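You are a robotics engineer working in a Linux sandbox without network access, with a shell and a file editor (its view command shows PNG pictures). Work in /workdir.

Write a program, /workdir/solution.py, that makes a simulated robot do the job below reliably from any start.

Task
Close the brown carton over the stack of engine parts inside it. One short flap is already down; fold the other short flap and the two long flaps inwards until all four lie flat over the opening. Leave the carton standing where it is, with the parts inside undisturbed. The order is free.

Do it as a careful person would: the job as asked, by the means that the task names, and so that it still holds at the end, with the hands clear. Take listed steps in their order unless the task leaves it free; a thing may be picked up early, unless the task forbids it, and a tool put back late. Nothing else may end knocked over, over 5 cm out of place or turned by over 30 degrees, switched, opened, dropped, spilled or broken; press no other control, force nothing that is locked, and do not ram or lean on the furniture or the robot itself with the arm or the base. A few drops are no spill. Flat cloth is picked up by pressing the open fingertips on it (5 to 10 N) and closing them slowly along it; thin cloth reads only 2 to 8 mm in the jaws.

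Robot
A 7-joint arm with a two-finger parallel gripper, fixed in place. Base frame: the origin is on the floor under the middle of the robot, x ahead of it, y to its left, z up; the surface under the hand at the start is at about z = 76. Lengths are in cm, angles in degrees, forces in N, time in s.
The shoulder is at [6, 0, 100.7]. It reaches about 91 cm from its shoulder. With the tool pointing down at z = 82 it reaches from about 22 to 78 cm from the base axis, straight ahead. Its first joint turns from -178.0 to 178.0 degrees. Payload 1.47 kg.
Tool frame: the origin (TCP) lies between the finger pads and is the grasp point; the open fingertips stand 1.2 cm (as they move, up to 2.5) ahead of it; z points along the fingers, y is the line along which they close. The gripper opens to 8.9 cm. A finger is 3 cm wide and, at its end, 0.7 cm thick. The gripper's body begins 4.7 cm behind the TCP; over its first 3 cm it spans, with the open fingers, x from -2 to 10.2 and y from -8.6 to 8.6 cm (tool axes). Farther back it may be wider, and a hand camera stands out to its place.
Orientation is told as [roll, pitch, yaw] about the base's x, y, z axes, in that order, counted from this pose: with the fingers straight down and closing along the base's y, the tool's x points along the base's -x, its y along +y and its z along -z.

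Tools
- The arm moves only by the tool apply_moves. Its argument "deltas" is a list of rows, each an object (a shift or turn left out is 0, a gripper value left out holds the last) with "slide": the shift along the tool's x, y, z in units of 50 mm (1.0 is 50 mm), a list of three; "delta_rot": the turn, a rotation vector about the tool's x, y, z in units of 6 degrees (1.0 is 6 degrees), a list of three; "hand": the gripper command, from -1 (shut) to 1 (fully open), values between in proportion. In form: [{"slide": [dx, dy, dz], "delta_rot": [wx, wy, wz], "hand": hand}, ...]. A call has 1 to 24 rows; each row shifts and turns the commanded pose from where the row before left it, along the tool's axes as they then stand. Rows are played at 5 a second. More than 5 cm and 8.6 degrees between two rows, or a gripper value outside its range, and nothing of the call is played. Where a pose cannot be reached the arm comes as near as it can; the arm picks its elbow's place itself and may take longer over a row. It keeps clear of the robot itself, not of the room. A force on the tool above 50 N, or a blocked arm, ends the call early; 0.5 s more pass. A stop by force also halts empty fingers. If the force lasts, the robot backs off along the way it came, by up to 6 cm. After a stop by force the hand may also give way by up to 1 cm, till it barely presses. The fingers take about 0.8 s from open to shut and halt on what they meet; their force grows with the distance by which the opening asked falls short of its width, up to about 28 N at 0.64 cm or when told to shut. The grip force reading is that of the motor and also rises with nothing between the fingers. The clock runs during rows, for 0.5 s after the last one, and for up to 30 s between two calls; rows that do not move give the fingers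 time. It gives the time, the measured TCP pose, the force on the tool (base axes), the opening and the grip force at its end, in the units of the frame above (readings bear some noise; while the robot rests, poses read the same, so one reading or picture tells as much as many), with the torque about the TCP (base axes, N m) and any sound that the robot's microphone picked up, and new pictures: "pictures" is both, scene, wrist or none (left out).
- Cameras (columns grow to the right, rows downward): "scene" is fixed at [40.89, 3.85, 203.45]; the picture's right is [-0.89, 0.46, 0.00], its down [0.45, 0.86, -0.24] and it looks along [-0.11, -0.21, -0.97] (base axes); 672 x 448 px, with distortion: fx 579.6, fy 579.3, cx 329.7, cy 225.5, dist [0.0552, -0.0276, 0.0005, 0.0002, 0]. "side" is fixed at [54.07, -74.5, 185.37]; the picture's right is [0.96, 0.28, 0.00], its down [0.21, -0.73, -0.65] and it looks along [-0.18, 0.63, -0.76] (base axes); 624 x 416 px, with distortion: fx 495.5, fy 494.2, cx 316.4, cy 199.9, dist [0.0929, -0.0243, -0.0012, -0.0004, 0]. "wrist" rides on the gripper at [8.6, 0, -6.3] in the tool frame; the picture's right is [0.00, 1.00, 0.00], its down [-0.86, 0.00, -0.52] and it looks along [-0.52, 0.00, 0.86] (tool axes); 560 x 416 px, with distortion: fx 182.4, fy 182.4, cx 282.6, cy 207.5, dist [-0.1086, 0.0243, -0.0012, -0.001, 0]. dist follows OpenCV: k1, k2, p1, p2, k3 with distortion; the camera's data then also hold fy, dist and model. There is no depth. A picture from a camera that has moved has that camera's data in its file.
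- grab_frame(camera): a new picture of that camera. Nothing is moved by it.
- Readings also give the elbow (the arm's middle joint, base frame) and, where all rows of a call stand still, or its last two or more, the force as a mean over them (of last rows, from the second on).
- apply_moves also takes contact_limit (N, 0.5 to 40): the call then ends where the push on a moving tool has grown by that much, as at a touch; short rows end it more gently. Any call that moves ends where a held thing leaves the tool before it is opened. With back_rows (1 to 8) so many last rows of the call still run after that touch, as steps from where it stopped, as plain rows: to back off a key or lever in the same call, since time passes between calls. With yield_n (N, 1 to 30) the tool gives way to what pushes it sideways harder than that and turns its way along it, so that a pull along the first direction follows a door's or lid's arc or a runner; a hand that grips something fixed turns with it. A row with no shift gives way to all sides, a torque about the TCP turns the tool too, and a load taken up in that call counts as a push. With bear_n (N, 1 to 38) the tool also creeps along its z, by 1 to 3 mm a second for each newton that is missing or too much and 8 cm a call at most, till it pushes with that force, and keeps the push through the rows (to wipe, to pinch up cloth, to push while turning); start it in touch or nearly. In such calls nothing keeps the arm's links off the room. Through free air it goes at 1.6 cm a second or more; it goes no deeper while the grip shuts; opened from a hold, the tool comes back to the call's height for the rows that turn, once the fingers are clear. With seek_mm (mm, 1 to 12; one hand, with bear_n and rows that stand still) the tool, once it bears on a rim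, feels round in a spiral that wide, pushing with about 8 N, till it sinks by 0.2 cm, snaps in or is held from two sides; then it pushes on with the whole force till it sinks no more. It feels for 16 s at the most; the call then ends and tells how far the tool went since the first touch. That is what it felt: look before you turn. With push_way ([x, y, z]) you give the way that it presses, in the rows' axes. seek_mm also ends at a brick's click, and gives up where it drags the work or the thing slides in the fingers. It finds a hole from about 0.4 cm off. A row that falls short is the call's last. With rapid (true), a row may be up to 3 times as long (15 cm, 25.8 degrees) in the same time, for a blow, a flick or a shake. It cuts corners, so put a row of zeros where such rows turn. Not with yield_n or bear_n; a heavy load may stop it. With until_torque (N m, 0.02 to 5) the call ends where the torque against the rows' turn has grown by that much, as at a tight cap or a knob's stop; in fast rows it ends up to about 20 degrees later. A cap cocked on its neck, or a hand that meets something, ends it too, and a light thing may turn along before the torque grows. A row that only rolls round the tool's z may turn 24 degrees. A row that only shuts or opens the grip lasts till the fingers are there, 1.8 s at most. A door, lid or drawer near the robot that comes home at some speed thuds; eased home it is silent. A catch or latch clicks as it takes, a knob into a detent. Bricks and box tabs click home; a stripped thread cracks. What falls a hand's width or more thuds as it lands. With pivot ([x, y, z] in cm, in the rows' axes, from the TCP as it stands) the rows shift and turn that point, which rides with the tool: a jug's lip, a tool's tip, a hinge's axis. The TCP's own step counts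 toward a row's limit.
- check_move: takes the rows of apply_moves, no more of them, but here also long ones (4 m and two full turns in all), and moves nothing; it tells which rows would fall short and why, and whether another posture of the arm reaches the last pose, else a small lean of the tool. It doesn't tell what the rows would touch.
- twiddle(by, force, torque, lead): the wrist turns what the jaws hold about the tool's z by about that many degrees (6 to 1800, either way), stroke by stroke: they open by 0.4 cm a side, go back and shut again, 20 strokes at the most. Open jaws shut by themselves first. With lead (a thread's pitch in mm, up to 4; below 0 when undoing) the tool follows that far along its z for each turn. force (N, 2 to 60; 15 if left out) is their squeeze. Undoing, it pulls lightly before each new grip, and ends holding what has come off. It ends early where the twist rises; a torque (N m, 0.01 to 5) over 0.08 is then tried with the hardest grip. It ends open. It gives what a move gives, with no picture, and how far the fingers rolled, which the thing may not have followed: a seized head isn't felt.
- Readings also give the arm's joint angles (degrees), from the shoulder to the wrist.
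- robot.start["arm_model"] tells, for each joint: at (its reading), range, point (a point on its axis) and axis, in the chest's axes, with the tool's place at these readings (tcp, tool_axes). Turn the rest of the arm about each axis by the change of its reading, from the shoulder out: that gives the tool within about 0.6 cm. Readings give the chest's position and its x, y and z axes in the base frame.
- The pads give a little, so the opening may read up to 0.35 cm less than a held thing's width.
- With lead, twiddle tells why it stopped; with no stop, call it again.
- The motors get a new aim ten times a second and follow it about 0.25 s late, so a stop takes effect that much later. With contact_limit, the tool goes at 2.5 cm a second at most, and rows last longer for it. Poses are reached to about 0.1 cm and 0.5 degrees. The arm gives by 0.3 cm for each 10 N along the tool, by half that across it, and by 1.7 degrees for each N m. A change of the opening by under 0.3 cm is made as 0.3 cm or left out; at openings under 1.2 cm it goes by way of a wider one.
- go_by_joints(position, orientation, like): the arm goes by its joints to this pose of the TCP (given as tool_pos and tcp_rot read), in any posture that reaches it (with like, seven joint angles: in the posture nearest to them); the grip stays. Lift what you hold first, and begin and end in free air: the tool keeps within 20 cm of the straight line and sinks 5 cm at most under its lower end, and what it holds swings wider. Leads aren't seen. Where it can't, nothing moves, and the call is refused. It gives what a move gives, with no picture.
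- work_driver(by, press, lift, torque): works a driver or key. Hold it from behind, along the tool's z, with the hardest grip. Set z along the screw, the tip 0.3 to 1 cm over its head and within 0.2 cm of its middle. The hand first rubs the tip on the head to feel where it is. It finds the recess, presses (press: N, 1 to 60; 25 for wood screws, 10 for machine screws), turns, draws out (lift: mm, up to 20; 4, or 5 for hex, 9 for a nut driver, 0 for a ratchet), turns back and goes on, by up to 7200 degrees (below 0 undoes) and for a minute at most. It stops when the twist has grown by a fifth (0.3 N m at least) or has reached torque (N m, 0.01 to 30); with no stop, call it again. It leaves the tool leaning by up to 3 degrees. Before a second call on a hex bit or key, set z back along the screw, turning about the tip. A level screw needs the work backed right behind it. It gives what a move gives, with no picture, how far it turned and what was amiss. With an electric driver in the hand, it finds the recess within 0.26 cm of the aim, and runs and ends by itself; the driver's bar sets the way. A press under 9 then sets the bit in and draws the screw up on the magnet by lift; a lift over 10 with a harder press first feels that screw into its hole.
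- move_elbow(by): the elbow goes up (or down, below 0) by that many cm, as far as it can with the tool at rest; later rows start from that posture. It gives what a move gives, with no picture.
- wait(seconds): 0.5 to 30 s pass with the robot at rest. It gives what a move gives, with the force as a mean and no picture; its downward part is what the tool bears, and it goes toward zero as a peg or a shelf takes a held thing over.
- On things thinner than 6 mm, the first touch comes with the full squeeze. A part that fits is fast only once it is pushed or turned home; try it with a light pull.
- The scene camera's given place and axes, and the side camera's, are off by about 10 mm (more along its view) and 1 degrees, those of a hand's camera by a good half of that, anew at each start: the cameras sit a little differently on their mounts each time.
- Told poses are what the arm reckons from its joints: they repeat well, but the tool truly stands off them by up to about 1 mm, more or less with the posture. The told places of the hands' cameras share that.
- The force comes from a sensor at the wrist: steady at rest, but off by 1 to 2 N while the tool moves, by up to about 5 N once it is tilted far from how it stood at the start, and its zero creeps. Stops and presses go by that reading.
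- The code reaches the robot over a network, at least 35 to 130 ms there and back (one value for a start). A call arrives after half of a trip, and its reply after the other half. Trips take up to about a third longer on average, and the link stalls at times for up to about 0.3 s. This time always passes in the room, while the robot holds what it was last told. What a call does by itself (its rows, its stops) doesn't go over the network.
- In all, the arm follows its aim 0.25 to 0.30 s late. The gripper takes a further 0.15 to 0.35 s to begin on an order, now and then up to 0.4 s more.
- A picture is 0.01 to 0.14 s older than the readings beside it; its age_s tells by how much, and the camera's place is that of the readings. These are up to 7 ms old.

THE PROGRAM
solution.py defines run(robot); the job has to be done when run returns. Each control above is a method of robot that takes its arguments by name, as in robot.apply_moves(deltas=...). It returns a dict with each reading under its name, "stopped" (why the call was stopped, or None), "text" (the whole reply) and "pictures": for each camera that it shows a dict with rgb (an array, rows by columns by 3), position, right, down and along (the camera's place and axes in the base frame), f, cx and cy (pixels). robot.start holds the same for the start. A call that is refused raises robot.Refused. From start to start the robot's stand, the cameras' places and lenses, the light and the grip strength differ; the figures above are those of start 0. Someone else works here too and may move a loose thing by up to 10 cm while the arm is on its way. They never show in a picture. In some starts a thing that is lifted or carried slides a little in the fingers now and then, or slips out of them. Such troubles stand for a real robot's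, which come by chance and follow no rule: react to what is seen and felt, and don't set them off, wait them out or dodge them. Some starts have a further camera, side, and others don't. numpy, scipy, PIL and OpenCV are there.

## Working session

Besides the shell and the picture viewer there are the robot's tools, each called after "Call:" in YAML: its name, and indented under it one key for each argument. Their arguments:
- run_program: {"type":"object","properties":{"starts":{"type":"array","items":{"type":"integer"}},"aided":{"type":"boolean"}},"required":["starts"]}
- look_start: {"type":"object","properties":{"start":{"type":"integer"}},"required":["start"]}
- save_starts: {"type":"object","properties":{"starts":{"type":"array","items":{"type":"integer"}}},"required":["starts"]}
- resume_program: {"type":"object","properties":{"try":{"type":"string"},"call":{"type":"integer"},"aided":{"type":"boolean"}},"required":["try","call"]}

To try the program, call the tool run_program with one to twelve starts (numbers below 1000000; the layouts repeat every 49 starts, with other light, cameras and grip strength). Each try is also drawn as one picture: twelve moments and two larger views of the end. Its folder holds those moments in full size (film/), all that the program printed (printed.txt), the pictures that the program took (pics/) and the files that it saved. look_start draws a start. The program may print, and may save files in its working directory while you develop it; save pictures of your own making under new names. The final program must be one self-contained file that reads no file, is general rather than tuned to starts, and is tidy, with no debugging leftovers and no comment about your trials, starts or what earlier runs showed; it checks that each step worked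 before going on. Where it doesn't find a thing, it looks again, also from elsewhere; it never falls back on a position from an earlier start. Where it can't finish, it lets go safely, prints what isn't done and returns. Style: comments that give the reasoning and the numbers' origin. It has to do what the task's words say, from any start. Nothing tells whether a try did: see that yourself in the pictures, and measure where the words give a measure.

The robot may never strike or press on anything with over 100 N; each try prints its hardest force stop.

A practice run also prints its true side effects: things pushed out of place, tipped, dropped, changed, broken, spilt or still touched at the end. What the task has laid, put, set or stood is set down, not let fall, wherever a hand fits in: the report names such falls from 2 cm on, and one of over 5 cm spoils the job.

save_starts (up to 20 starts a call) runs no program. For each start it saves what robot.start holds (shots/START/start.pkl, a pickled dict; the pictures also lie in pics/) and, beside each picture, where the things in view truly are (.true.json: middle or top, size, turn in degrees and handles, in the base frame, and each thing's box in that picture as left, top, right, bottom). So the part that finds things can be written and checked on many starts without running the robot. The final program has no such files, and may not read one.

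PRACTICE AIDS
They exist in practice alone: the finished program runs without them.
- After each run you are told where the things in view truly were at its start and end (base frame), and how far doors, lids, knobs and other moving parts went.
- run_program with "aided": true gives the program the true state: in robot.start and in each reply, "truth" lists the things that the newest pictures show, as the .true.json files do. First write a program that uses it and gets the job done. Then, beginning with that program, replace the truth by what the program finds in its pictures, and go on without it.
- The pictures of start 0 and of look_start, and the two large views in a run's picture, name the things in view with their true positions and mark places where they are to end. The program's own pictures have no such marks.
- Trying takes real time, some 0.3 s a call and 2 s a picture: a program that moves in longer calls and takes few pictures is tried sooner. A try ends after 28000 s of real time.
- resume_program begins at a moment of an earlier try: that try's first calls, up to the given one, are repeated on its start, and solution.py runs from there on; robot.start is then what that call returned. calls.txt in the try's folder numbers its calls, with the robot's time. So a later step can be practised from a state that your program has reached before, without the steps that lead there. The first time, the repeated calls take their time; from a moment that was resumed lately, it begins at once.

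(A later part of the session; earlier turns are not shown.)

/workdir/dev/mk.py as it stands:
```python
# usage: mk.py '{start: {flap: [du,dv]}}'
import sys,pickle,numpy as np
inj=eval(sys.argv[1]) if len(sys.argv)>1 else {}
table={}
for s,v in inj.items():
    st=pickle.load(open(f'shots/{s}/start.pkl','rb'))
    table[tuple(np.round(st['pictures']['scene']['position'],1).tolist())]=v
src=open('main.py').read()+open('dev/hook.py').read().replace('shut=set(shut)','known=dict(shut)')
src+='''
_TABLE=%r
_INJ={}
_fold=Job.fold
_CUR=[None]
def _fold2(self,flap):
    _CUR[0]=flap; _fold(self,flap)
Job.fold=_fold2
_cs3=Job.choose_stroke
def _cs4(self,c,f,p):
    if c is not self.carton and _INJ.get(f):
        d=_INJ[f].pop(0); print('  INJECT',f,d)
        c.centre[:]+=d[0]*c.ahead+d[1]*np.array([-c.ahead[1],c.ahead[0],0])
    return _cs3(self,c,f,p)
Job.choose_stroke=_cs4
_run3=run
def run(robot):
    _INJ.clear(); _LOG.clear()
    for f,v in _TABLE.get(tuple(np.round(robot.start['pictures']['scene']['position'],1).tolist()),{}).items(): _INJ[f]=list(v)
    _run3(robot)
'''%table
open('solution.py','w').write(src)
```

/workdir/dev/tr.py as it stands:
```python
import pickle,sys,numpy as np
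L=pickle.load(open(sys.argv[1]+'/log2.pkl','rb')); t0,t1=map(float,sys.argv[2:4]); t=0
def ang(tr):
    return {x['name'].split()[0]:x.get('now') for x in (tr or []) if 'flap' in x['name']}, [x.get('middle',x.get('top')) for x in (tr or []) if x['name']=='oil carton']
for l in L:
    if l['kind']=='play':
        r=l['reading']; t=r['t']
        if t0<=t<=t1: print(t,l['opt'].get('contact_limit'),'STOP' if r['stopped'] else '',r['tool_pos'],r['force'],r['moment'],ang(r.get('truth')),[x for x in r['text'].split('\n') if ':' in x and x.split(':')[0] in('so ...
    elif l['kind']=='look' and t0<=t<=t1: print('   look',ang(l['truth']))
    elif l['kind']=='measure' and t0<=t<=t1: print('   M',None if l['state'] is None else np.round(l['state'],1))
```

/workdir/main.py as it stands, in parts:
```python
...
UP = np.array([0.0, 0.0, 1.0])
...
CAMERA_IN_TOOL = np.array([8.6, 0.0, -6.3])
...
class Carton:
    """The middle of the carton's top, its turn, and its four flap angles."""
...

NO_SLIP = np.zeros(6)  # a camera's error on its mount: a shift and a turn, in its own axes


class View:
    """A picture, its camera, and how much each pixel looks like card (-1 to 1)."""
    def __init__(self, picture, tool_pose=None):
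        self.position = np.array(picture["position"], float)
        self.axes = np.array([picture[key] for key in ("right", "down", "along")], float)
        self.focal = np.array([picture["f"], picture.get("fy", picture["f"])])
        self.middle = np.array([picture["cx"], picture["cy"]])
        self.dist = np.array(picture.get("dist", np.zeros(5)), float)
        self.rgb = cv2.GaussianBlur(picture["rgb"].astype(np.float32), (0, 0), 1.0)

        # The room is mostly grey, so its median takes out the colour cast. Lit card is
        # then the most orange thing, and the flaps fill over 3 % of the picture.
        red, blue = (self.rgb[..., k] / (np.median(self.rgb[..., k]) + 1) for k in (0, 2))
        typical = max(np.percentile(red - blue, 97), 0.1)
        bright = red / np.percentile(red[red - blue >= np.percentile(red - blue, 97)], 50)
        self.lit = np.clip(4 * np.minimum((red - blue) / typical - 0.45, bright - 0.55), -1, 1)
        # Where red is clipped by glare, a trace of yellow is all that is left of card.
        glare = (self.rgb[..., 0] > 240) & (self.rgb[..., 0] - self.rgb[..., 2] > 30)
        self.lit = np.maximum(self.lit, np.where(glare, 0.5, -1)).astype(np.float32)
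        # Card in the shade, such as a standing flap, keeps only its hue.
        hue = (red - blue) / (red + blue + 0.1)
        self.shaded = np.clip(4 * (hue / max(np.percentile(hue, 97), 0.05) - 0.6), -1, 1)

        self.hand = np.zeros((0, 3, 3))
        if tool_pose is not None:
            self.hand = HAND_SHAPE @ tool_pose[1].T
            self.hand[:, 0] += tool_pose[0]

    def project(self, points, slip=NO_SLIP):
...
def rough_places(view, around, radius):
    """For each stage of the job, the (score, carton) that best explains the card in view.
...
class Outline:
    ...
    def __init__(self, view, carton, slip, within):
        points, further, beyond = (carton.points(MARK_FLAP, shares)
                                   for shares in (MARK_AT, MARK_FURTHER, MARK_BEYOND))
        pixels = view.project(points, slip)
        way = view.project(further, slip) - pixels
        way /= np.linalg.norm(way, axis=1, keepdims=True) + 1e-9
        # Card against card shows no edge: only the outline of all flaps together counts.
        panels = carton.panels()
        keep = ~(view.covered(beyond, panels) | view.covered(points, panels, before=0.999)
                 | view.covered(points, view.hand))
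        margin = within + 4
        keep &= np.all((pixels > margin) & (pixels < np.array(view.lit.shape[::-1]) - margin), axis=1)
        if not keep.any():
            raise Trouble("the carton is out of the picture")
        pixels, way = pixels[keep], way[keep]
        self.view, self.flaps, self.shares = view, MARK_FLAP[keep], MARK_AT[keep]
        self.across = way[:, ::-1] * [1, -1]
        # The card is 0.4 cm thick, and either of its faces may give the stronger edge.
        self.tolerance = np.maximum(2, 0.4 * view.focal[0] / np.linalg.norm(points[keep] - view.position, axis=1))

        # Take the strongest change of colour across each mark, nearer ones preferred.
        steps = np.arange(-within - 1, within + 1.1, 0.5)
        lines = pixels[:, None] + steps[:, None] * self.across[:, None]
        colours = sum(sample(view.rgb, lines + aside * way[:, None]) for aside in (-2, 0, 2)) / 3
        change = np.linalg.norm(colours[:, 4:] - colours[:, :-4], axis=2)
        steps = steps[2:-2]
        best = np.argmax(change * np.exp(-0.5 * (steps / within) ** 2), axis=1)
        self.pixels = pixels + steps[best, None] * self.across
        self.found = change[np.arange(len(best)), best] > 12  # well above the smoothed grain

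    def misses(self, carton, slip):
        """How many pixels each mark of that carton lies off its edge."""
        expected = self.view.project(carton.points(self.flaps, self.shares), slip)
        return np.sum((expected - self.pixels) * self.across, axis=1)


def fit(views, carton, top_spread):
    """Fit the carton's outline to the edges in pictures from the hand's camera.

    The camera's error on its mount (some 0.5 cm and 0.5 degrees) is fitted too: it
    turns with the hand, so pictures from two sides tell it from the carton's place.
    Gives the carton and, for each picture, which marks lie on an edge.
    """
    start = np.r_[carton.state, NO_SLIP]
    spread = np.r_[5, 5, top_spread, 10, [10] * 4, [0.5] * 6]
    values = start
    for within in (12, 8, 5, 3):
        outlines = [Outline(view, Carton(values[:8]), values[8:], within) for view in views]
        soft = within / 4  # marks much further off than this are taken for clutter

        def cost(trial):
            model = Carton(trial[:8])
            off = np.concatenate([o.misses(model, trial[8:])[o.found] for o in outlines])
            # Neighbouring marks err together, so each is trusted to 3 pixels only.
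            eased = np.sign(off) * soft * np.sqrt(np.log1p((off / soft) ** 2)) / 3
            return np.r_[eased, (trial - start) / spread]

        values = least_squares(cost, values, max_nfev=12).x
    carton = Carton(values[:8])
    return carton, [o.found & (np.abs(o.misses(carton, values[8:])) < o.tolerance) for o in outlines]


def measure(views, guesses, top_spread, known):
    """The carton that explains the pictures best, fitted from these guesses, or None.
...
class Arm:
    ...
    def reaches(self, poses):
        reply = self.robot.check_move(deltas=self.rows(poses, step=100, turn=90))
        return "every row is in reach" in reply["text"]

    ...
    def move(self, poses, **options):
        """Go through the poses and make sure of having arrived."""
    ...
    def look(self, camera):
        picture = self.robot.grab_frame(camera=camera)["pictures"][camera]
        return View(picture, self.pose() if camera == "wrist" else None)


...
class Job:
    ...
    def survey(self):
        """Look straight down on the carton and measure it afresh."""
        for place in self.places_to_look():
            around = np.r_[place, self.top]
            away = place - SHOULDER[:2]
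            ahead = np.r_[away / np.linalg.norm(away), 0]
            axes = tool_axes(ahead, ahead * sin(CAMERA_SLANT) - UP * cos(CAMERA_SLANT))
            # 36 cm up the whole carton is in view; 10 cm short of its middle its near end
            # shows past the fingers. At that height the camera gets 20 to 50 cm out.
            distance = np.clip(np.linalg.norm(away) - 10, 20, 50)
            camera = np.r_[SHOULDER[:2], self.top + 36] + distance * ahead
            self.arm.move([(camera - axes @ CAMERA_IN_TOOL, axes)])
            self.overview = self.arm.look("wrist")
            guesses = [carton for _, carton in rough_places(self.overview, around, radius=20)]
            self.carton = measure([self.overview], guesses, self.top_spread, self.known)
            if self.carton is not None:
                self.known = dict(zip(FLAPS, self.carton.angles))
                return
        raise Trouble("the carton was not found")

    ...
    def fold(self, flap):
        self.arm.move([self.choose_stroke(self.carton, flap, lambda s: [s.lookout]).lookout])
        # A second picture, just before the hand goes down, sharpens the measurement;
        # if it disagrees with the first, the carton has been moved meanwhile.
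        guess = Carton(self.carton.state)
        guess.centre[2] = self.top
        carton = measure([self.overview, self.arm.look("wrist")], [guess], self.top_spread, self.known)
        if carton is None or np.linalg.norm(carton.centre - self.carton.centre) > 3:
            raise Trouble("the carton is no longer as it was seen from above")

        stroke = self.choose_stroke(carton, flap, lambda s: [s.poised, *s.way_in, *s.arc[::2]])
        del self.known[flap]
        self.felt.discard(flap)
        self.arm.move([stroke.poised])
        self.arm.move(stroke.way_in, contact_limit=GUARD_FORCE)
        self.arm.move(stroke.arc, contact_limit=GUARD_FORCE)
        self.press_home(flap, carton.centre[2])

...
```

```bash
cd /workdir && python3 dev/tr.py runs/012_start4 24 36; cat > dev/t3.py <<'EOF'
# stress: distorted pictures
import sys,pickle,glob; sys.path.insert(0,'.')
from main import *
from multiprocessing import Pool
np.set_printoptions(precision=1,suppress=True,linewidth=200)
def one(arg):
    run,seed,dz=arg; rng=np.random.default_rng(seed)
    gain=np.exp(rng.uniform(np.log(.5),np.log(1.5))); cast=rng.uniform(.87,1.15,3); blur=rng.uniform(0.01,1.5); noise=rng.uniform(0,7); gam=rng.uniform(.8,1.25)
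    def V(l):
        p=dict(l['picture']); a=(p['rgb']/255.)**gam*gain*cast*255
        a=cv2.GaussianBlur(np.clip(a,0,255),(0,0),blur)+rng.normal(0,noise,a.shape)
        p['rgb']=np.uint8(np.clip(a,0,255)); return View(p,l['pose'])
    L=pickle.load(open(run+'/log2.pkl','rb')); out=[]; known={}; k=0; last=None
    for l in L:
        if l['kind']=='look' and l['camera']=='wrist': v=V(l)
        if l['kind']=='measure':
            top=108.6+(dz if k<2 else 0)
            if l['n']==1:
                ov=v; c=last=measure([v],[c for _,c in rough_places(v,np.r_[l['state'][:2]+rng.uniform(-10,10,2),top],20)],l['ts'],known)
                known=dict(enumerate(l['state'][4:])); 
            elif last is not None:
                g=Carton(last.state); g.centre[2]=top; c=measure([ov,v],[g],l['ts'],known); known.pop((0,2,3)[k//2])
            else: known.pop((0,2,3)[k//2])
            lim=np.array([1,1,1.2,2,30 if k==0 else 6,6,6,6])
            if c is None or np.any(np.abs(c.state-l['state'])>lim):
                out.append('%s k%d dz %d g%.2f %s b%.1f n%.0f gam%.2f: %s'%(run,k,dz,gain,np.round(cast*10),blur,noise,gam,None if c is None else c.state-l['state']))
            k+=1
    return out
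if __name__=='__main__':
    cv2.setNumThreads(1)
    runs=sorted(glob.glob('runs/009*')+glob.glob('runs/010*'))
    args=[(r,100*j+i,dz) for j,dz in enumerate(eval(sys.argv[1])) for i,r in enumerate(runs)]
    with Pool(2) as p:
        for o in p.imap(one,args):
            for x in o: print(x,flush=True)
    print(len(args)*7,'measurements')
EOF
time OMP_NUM_THREADS=1 python3 dev/t3.py '[0,0,0,3,-3,6,-6]'
```

```text
25.3 8.0 STOP [35.64, -6.93, 116.7] [0.4, 0.0, 2.1] [-0.01, 0.01, 0.0] ({'left': 100.3, 'back': 180.3, 'front': 180.4, 'right': -0.0}, [None]) []
27.2 None  [35.57, -6.92, 124.52] [0.4, 0.0, -0.6] [0.0, 0.04, 0.0] ({'left': 100.1, 'back': 180.4, 'front': 180.4, 'right': -0.0}, [None]) []
28.2 None  [35.67, -7.01, 127.6] [0.4, 0.1, 0.0] [-0.01, 0.05, 0.0] ({'left': 100.1, 'back': 180.4, 'front': 180.4, 'right': -0.0}, []) []
29.8 None  [45.29, -8.98, 134.82] [-0.1, -0.3, 0.2] [0.05, -0.02, 0.02] ({'left': 100.1, 'back': 180.4, 'front': 180.4, 'right': -0.0}, []) []
   look ({'left': 100.1, 'back': 180.4, 'front': 180.4, 'right': -0.0}, [])
   M [ 59.2 -12.2 108.6 -13.1 105.2  -0.9 181.8 178. ]
33.5 None  [32.07, -5.92, 127.6] [0.3, 0.0, -0.1] [0.0, 0.05, 0.0] ({'left': 100.1, 'back': 180.4, 'front': 180.4}, []) []
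   look ({'left': 100.1, 'back': 180.4, 'front': 180.4}, [])
   M [ 58.9 -12.2 108.2 -12.7 100.4  -0.6 180.8 177.6]
35.6 None  [30.9, -5.92, 127.99] [0.2, 0.0, -0.2] [-0.01, 0.03, 0.0] ({'left': 100.1, 'back': 180.4, 'front': 180.4}, []) []
runs/010_start37 k0 dz 0 g1.41 [10. 11.  9.] b0.9 n3 gam1.16: [  -0.4    0.1    0.2    0.6  -17.2    1.6    0.3 -107.7]
runs/010_start37 k1 dz 0 g1.41 [10. 11.  9.] b0.9 n3 gam1.16: [   0.1   -0.1   -0.2    0.     1.6   -0.8   -0.3 -107. ]
runs/010_start37 k4 dz 0 g1.41 [10. 11.  9.] b0.9 n3 gam1.16: [  -0.     0.1    0.1    0.2    3.4   -0.8   -1.6 -109.2]
runs/010_start37 k5 dz 0 g1.41 [10. 11.  9.] b0.9 n3 gam1.16: [   0.     0.3    0.1    0.1    2.5    0.4   -0.8 -111.3]
runs/010_start52 k1 dz 0 g0.72 [11. 10. 11.] b1.3 n3 gam1.00: [   0.1   -0.    -0.1   -0.1    2.4   -0.4   -0.  -105.8]
runs/010_start52 k1 dz 0 g1.43 [11.  9. 10.] b1.4 n6 gam1.18: [  -0.    -0.    -0.1    0.     0.5   -0.4   -0.2 -105.7]
runs/010_start37 k0 dz 3 g0.93 [11. 10. 10.] b0.3 n6 gam0.87: [  -8.3    1.9    6.7  -89.9 -102.3   -1.    -0.8   10.4]
runs/010_start37 k1 dz 3 g0.93 [11. 10. 10.] b0.3 n6 gam0.87: None
runs/010_start52 k1 dz 3 g1.06 [10. 11. 10.] b0.4 n1 gam1.20: [ 0.2 -0.   0.3 -0.  11.4 -0.4  0.7  0.3]
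runs/010_start37 k0 dz -3 g0.70 [10. 10. 10.] b0.6 n3 gam0.81: [  -0.2    0.1   -0.1    0.4    7.9    0.9   -0.2 -107.9]
runs/010_start37 k1 dz -3 g0.70 [10. 10. 10.] b0.6 n3 gam0.81: [   0.1   -0.1   -0.4   -0.     1.6   -0.7   -0.4 -107.1]
runs/010_start37 k5 dz -3 g0.70 [10. 10. 10.] b0.6 n3 gam0.81: [   0.1    0.3    0.1    0.1    2.6    0.6   -0.7 -110.2]
runs/009_start0 k0 dz 6 g0.93 [11. 11. 10.] b0.7 n6 gam0.94: [ -8.2   2.1   6.8 -89.8 -97.1  22.8  20.5   7.7]
runs/009_start0 k1 dz 6 g0.93 [11. 11. 10.] b0.7 n6 gam0.94: None
runs/010_start1 k0 dz 6 g1.49 [10. 10. 10.] b1.3 n7 gam0.83: [ -8.3   2.6   6.7 -90.1 -79.1  -6.2  -0.3   8.2]
runs/010_start1 k1 dz 6 g1.49 [10. 10. 10.] b1.3 n7 gam0.83: None
runs/010_start2 k1 dz 6 g0.58 [10. 11. 10.] b0.8 n0 gam1.13: None
runs/010_start3 k1 dz 6 g0.79 [ 9. 11. 10.] b1.4 n1 gam1.17: [ 0.6 -0.   1.  -0.   7.7 -3.5  4.1  4.8]
runs/010_start37 k0 dz 6 g0.51 [ 9. 10. 11.] b1.4 n7 gam1.19: [  -8.2    1.9    6.9   90.  -125.8   56.4    7.9    1.7]
runs/010_start37 k1 dz 6 g0.51 [ 9. 10. 11.] b1.4 n7 gam1.19: None
runs/010_start37 k4 dz 6 g0.51 [ 9. 10. 11.] b1.4 n7 gam1.19: [  -0.1    0.1    0.1    0.3    3.7    0.2   -1.  -109.2]
runs/010_start37 k5 dz 6 g0.51 [ 9. 10. 11.] b1.4 n7 gam1.19: None
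runs/010_start38 k0 dz 6 g1.27 [11.  9. 11.] b1.2 n4 gam0.84: [ -8.2   2.4   7.  -89.9 -98.3  -9.3  -0.6  10.3]
runs/010_start38 k1 dz 6 g1.27 [11.  9. 11.] b1.2 n4 gam0.84: None
runs/010_start4 k0 dz 6 g0.70 [10. 10. 10.] b0.8 n4 gam1.25: [  -8.1    2.6    6.8   90.  -142.6   24.7    7.4    2.3]
runs/010_start4 k1 dz 6 g0.70 [10. 10. 10.] b0.8 n4 gam1.25: None
runs/010_start5 k0 dz 6 g0.67 [ 9. 10. 10.] b0.0 n1 gam1.06: [  0.1   0.    0.5  -0.3 -29.   -0.9   0.1 -11.6]
runs/010_start5 k1 dz 6 g0.67 [ 9. 10. 10.] b0.0 n1 gam1.06: None
runs/010_start52 k0 dz 6 g1.27 [ 9. 11.  9.] b0.5 n4 gam1.22: [ -8.4   2.2   6.9 -90.1 -99.5  -2.4  -1.2  10.9]
runs/010_start52 k1 dz 6 g1.27 [ 9. 11.  9.] b0.5 n4 gam1.22: None
runs/010_start1 k0 dz -6 g1.24 [ 9. 11. 11.] b1.3 n4 gam1.06: [ -4.6  -6.1  -3.6 -89.4  21.4  -7.2  49.5 -11. ]
runs/010_start1 k1 dz -6 g1.24 [ 9. 11. 11.] b1.3 n4 gam1.06: None
runs/010_start2 k0 dz -6 g0.67 [11. 11. 10.] b0.0 n5 gam1.22: [  0.3  -0.1  -0.7  -0.2  16.3  -1.7  -0.9 -57.1]
runs/010_start37 k0 dz -6 g0.65 [9. 9. 9.] b1.3 n2 gam1.23: [  0.1  -0.1  -0.4   0.1 -49.1   0.1  -0.2  -0.1]
runs/010_start37 k1 dz -6 g0.65 [9. 9. 9.] b1.3 n2 gam1.23: [   0.     0.1   -0.6   -0.     1.8    0.2   -2.3 -107.4]
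runs/010_start37 k4 dz -6 g0.65 [9. 9. 9.] b1.3 n2 gam1.23: [  -0.1    0.1    0.1    0.3    3.7    0.1   -1.3 -109.2]
runs/010_start37 k5 dz -6 g0.65 [9. 9. 9.] b1.3 n2 gam1.23: None
runs/010_start38 k0 dz -6 g0.56 [11. 10. 10.] b0.5 n2 gam0.96: [  -2.3    7.2   -3.2  -89.7 -134.7  114.2   -2.4  -10.7]
runs/010_start38 k1 dz -6 g0.56 [11. 10. 10.] b0.5 n2 gam0.96: None
runs/010_start4 k0 dz -6 g1.17 [11.  9. 10.] b0.2 n0 gam0.95: [  0.2  -0.1  -0.7  -0.2 -14.5  -1.4  -1.3 -56.4]
runs/010_start5 k0 dz -6 g1.02 [10. 11.  9.] b0.4 n2 gam1.04: [  -2.3    7.    -3.4  -90.  -142.5  111.4   -1.1  -11.6]
runs/010_start5 k1 dz -6 g1.02 [10. 11.  9.] b0.4 n2 gam1.04: None
runs/010_start52 k0 dz -6 g0.88 [11.  9. 10.] b1.5 n6 gam0.82: [  1.8  -1.4  -2.5  -0.2 -34.7 -10.4  -5.2 -29.9]
441 measurements
real	4m47.087s
user	9m18.545s
sys	0m1.286s
```

```bash
cd /workdir && python3 - <<'EOF'
import pickle,glob,json,numpy as np,cv2
R=[]
for d in glob.glob('shots/*'):
    st=pickle.load(open(d+'/start.pkl','rb')); w=st['pictures']['wrist']['rgb']
    T=json.load(open(d+'/pics/000_scene.true.json')); T=T if isinstance(T,list) else T.get('things',T)
    z=[t['pivot'][2] for t in T if t['name'].startswith(('front','back')) and 'pivot' in t]
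    R.append((round(float((w[...,1]>250).mean()),3),int(np.median(w)),d,z[:1],st['tool_pos']))
R.sort(reverse=True)
for r in R[:8]+R[-2:]: print(r)
print(sorted({tuple(r[3]) for r in R}), np.min([r[4] for r in R],0),np.max([r[4] for r in R],0), sorted(r[1] for r in R))
ims=[]
for run in ('runs/010_start37','runs/010_start52'):
    L=[l for l in pickle.load(open(run+'/log2.pkl','rb')) if l['kind']=='look' and l['camera']=='wrist']
    for g in (1,1.4):
        ims.append(np.hstack([cv2.resize(np.uint8(np.clip(L[k]['picture']['rgb'][...,::-1]*float(g),0,255)),(392,291)) for k in (0,1,4,5)]))
cv2.imwrite('m.png',np.vstack(ims))
EOF
```

```text
(0.054, 96, 'shots/37', [108.5], [32.02, -0.94, 130.38])
(0.04, 101, 'shots/52', [108.5], [20.93, -24.23, 130.4])
(0.032, 98, 'shots/500001', [108.5], [27.99, -15.61, 130.37])
(0.023, 93, 'shots/29', [108.5], [29.14, -13.23, 130.39])
(0.022, 83, 'shots/55', [108.5], [21.24, -23.94, 130.39])
(0.02, 107, 'shots/59', [108.5], [27.95, 15.6, 130.45])
(0.015, 88, 'shots/38', [108.5], [32.09, 1.59, 130.34])
(0.015, 79, 'shots/7777', [108.5], [19.99, -25.04, 130.4])
(0.0, 61, 'shots/26', [108.5], [29.45, -12.65, 130.4])
(0.0, 58, 'shots/28', [108.5], [26.52, -17.89, 130.37])
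[(108.5,)] [ 16.04 -27.75 130.3 ] [ 35.74  15.89 134.23] [58, 61, 61, 64, 64, 64, 64, 67, 68, 68, 69, 69, 70, 71, 72, 72, 72, 72, 73, 74, 74, 74, 75, 76, 76, 76, 76, 77, 77, 77, 77, 78, 78, 78, 79, 79, 79, 79, 79, 79, 80, 80, 80, 80, 81, 81, 81, 81, 81, 81, 83, 84, 85, 85, 85, 85, 87, 87, 88, 88, 88, 90, 91, 93, 96, 98, 98, 101, 106, 107]
```

View /workdir/m.png

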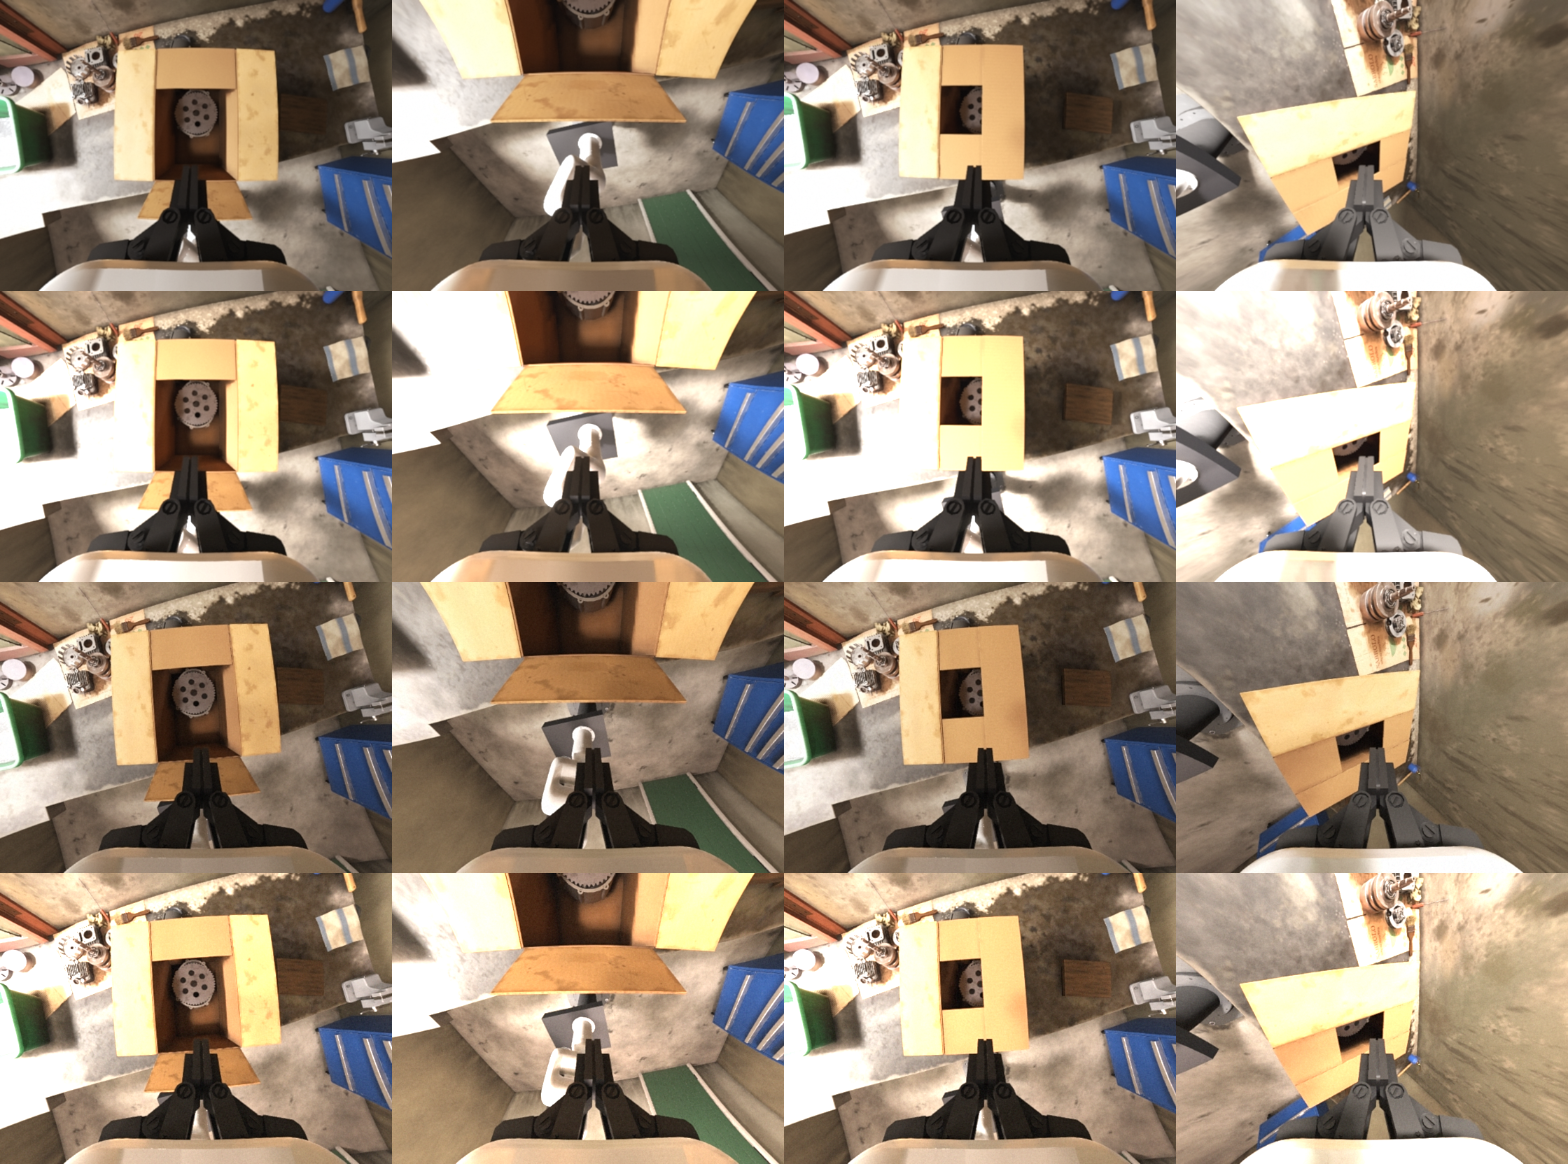

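```bash
cd /workdir && python3 - <<'EOF'
s=open('main.py').read()
def rep(a,b):
    global s
    assert s.count(a)==1,(s.count(a),a)
    s=s.replace(a,b)
a=s.index("        # Where red is clipped by glare"); b=s.index("        # Card in the shade, such as")
s=s[:a]+'''        # Glare clips red first. A trace of yellow then still speaks for card; white tells nothing.
        yellow = np.clip((self.rgb[..., 0] - self.rgb[..., 2]) / 60, 0, 0.5)
        self.lit = np.maximum(self.lit, np.where(self.rgb[..., 0] > CLIPPED, yellow, -1)).astype(np.float32)
'''+s[b:]
rep('''in its own axes

''','''in its own axes
CLIPPED = 235          # of 255, allowing for grain and smoothing

''')
rep('''        margin = within + 4
''','''        # A flap seen edge-on would count one edge in the picture twice.
        across = way[:, ::-1] * [1, -1]
        keep &= np.abs(np.sum((view.project(beyond, slip) - pixels) * across, axis=1)) > 0.8
        margin = within + 4
''')
rep('''        self.across = way[:, ::-1] * [1, -1]
        # The card''','''        self.across = across[keep]
        # The card''')
rep('''> 12  # well above the smoothed grain
''','''> 12  # well above the smoothed grain
        self.dazzled = colours.min(axis=(1, 2)) > CLIPPED
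''')
rep('''        return np.sum((expected - self.pixels) * self.across, axis=1)
''','''        return np.sum((expected - self.pixels) * self.across, axis=1)

    def on_edge(self, carton, slip):
        """For each mark that glare does not hide, whether it lies on an edge."""
        return (self.found & (np.abs(self.misses(carton, slip)) < self.tolerance))[~self.dazzled]
''')
rep("[o.found & (np.abs(o.misses(carton, values[8:])) < o.tolerance) for o in outlines]","[o.on_edge(carton, values[8:]) for o in outlines]")
rep('''            guesses = [carton for _, carton in rough_places(self.overview, around, radius=20)]
''','''            # The fit finds the height from 2 to 3 cm off; only the first look needs more.
            rises = (0,) if self.known or self.felt else (-4, 0, 4)
            guesses = [carton for rise in rises
                       for _, carton in rough_places(self.overview, around + rise * UP, radius=20)]
''')
rep('''        guess = Carton(self.carton.state)
        guess.centre[2] = self.top
        carton = measure([self.overview, self.arm.look("wrist")], [guess], self.top_spread, self.known)
''','''        carton = measure([self.overview, self.arm.look("wrist")], [self.carton], self.top_spread, self.known)
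''')
rep('''            rises = (0,) if self.known or self.felt else (-4, 0, 4)
''','''            rises = (0,) if self.felt else (-4, 0, 4)
''')
rep("only the first look needs more.","until it is felt, three are tried.")
rep('''            self.arm.move([(camera - axes @ CAMERA_IN_TOOL, axes)])
''','''            pose = (camera - axes @ CAMERA_IN_TOOL, axes)
            if not self.arm.reaches([pose]):
                continue
            self.arm.move([pose])
''')
open('main.py','w').write(s)
t=open('dev/t3.py').read()
t=t.replace("[c for _,c in rough_places(v,np.r_[l['state'][:2]+rng.uniform(-10,10,2),top],20)]","[c for off in [rng.uniform(-10,10,2)] for r in ((-4,0,4) if k==0 else (0,)) for _,c in rough_places(v,np.r_[l['state'][:2]+off,top+r],20)]").replace("g.centre[2]=top; ","")
t=t.replace("a=(p['rgb']/255.)**gam*gain*cast*255","a=(p['rgb']/255.)**gam*gain*cast*255; a=np.where(p['rgb']>250,np.maximum(a,255),a) if gain>0.9 else a")
t=t.replace("    def V(l):","    if run.endswith(('37','52')): gain=rng.uniform(1,1.4)\n    def V(l):")
open('dev/t3.py','w').write(t)
EOF
time OMP_NUM_THREADS=1 python3 dev/t3.py '[0,0,0,3,-3,6,-6]'
```

```text
runs/010_start52 k1 dz 0 g1.38 [11.  9. 10.] b1.4 n6 gam1.18: [  0.1  -0.1   0.1  -0.1   0.4  -0.9   0.2 -62.5]
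runs/010_start52 k1 dz 3 g1.31 [10. 11. 10.] b0.4 n1 gam1.20: [  0.2  -0.1   0.1  -0.1   0.2  -0.7  -0.2 -62.2]
runs/010_start37 k0 dz 6 g1.38 [ 9. 10. 11.] b1.4 n7 gam1.19: [  -2.7  -11.7    0.3    0.1 -123.8    1.  -179.9    4.5]
runs/010_start37 k1 dz 6 g1.38 [ 9. 10. 11.] b1.4 n7 gam1.19: [  -2.4  -11.9   -0.3    0.4   92.8   -1.  -180.1    0. ]
runs/010_start38 k0 dz 6 g1.27 [11.  9. 11.] b1.2 n4 gam0.84: [ -8.2   2.5   7.  -90.  -98.9  -6.4  -0.6  10.2]
runs/010_start38 k1 dz 6 g1.27 [11.  9. 11.] b1.2 n4 gam0.84: None
441 measurements
real	6m42.530s
user	12m57.415s
sys	0m1.645s
```

```bash
cd /workdir && cat > dev/t4.py <<'EOF'
import sys,pickle,glob; sys.path.insert(0,'.')
from main import *
res={}
for run in sorted(sum((glob.glob(p) for p in sys.argv[1:]),[])):
    L=pickle.load(open(run+'/log2.pkl','rb')); k=0
    for l in L:
        if l['kind']=='look' and l['camera']=='wrist': v=View(l['picture'],l['pose'])
        if l['kind']=='measure':
            if l['n']==1: ov=v
            g=fit([ov] if l['n']==1 else [ov,v],Carton(l['state']),l['ts'])[1]
            res.setdefault(k,[]).append((len(g[-1]),g[-1].mean())); k+=1
for k,r in res.items(): print(k,'marks min',min(x[0] for x in r),'share',np.round(sorted(x[1] for x in r),2))
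EOF
python3 dev/t4.py 'runs/009*' 'runs/010*'
python3 dev/mk.py '{}'
cat >> solution.py <<'EOF'
_ptl=Job.places_to_look
def _ptl2(self):
    k=int(round(self.robot.start['tool_pos'][1]))
    g=_ptl(self)
    if self.carton is None:
        if k%2==0:
            p=next(g); print('OFFSET'); yield p+np.array([8,13])
        else:
            print('NOCAM'); self.robot.start['pictures'].pop('scene',None); self.robot.start['pictures'].pop('side',None)
            yield np.array([35.,40.])
    yield from g
Job.places_to_look=_ptl2
EOF
python3 -c "
import pickle
print([(s,round(pickle.load(open(f'shots/{s}/start.pkl','rb'))['tool_pos'][1])) for s in range(0,14)])"
```

```text
0 marks min 226 share [0.96 0.97 0.97 0.97 0.98 0.99 0.99 1.   1.  ]
1 marks min 119 share [0.92 0.93 0.94 0.94 0.95 0.97 0.98 0.99 0.99]
2 marks min 222 share [0.98 0.98 0.98 0.98 0.99 0.99 0.99 0.99 1.  ]
3 marks min 117 share [0.95 0.97 0.98 0.99 1.   1.   1.   1.   1.  ]
4 marks min 177 share [0.98 0.98 0.99 0.99 0.99 0.99 0.99 1.   1.  ]
5 marks min 118 share [0.97 0.99 0.99 1.   1.   1.   1.   1.   1.  ]
6 marks min 108 share [0.96 0.96 0.97 0.97 0.98 0.98 0.98 0.99 0.99]
[(0, -2), (1, 11), (2, -24), (3, 1), (4, -21), (5, -23), (6, -8), (7, -8), (8, -23), (9, -13), (10, -17), (11, -5), (12, -14), (13, -2)]
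```

Call:
run_program:
  starts: [0,37]
  aided: true

```text
start 0: the program ran to its end; ended at 135 s after 53 calls; force stops 0; side effects: none; picture: runs/014_start0/film.png
truly, at the start (base frame, cm): left carton flap middle [32.4, -17.0, 114.1], turned to 110.0 degrees (shut 0.0, open 200.0); back carton flap middle [58.1, -4.2, 108.4], turned to 180.3 degrees (shut 0.0, open 200.0); front carton flap middle [49.9, -39.8, 108.4], turned to 180.3 degrees (shut 0.0, open 200.0)
truly, at the end (base frame, cm): left carton flap middle [40.7, -19.0, 108.1], turned to -0.0 degrees (shut 0.0, open 200.0); back carton flap middle [55.4, -15.9, 108.5], turned to -0.0 degrees (shut 0.0, open 200.0); front carton flap middle [52.6, -28.1, 108.5], turned to -0.0 degrees (shut 0.0, open 200.0); right carton flap middle [67.2, -25.1, 108.1], turned to -0.0 degrees (shut 0.0, open 200.0)
truly, parts that move: left carton flap turns from 0 (shut) to 200 (open) degrees: 110 at the start, -0 to 110 on the way, -0 at the end; back carton flap turns from 0 (shut) to 200 (open) degrees: 180.3 at the start, -0 to 181.1 on the way, -0 at the end; front carton flap turns from 0 (shut) to 200 (open) degrees: 180.3 at the start, -0 to 180.6 on the way, -0 at the end; right carton flap turns from 0 (shut) to 200 (open) degrees: -0 at the start, -0 to -0 on the way, -0 at the end; main bearing ring turns from 0 (shut) to 360 (open) degrees: 0 at the start, 0 to 0 on the way, 0 at the end; connecting rod turns from 0 (shut) to 360 (open) degrees: 0 at the start, 0 to 0 on the way, 0 at the end
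OFFSET
M1 [ 54 -22 100  -2 180 180]
M2 [ 54 -22 111  -2 180 177]
  felt 0 108.58 t 39.4
M1 [ 54 -22  -2  -1 180 181]
M2 [ 54 -22  -1  -1 180 182]
  felt 2 108.52 t 84.1
M1 [ 54 -22   0  -1   1 181]
M2 [ 54 -22  -1  -1   1 181]
  felt 3 108.53 t 128.1
M1 [ 54 -22   0   0   0   0]
All four flaps lie flat and the hand is clear.

start 37: the program ran to its end; ended at 148 s after 55 calls; force stops 0; side effects: none; picture: runs/014_start37/film.png
truly, at the start (base frame, cm): left carton flap middle [37.4, -7.0, 114.1], turned to 110.0 degrees (shut 0.0, open 200.0); back carton flap middle [63.1, 5.8, 108.4], turned to 180.3 degrees (shut 0.0, open 200.0); front carton flap middle [54.9, -29.8, 108.4], turned to 180.3 degrees (shut 0.0, open 200.0)
truly, at the end (base frame, cm): left carton flap middle [45.7, -9.0, 108.1], turned to -0.0 degrees (shut 0.0, open 200.0); back carton flap middle [60.4, -5.9, 108.5], turned to -0.0 degrees (shut 0.0, open 200.0); front carton flap middle [57.6, -18.1, 108.5], turned to -0.0 degrees (shut 0.0, open 200.0); right carton flap middle [72.3, -15.1, 108.1], turned to -0.0 degrees (shut 0.0, open 200.0)
truly, parts that move: left carton flap turns from 0 (shut) to 200 (open) degrees: 110 at the start, -0 to 110 on the way, -0 at the end; back carton flap turns from 0 (shut) to 200 (open) degrees: 180.3 at the start, -0 to 181.1 on the way, -0 at the end; front carton flap turns from 0 (shut) to 200 (open) degrees: 180.3 at the start, -0 to 180.6 on the way, -0 at the end; right carton flap turns from 0 (shut) to 200 (open) degrees: -0 at the start, -0 to -0 on the way, -0 at the end; main bearing ring turns from 0 (shut) to 360 (open) degrees: 0 at the start, 0 to 0 on the way, 0 at the end; connecting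 rod turns from 0 (shut) to 360 (open) degrees: 0 at the start, 0 to 0 on the way, 0 at the end
NOCAM
M1 None
M1 [ 59 -12 100  -1 180 176]
M2 [ 59 -12 112  -2 180 178]
  felt 0 108.57 t 52.5
M1 [ 59 -12  -1  -1 181 179]
M2 [ 59 -12  -1  -1 182 180]
  felt 2 108.52 t 95.5
M1 [ 59 -11   0  -1   1 180]
M2 [ 59 -12  -2  -1   0 181]
  felt 3 108.54 t 141.6
M1 [ 59 -11   0   0   0  -1]
All four flaps lie flat and the hand is clear.
```

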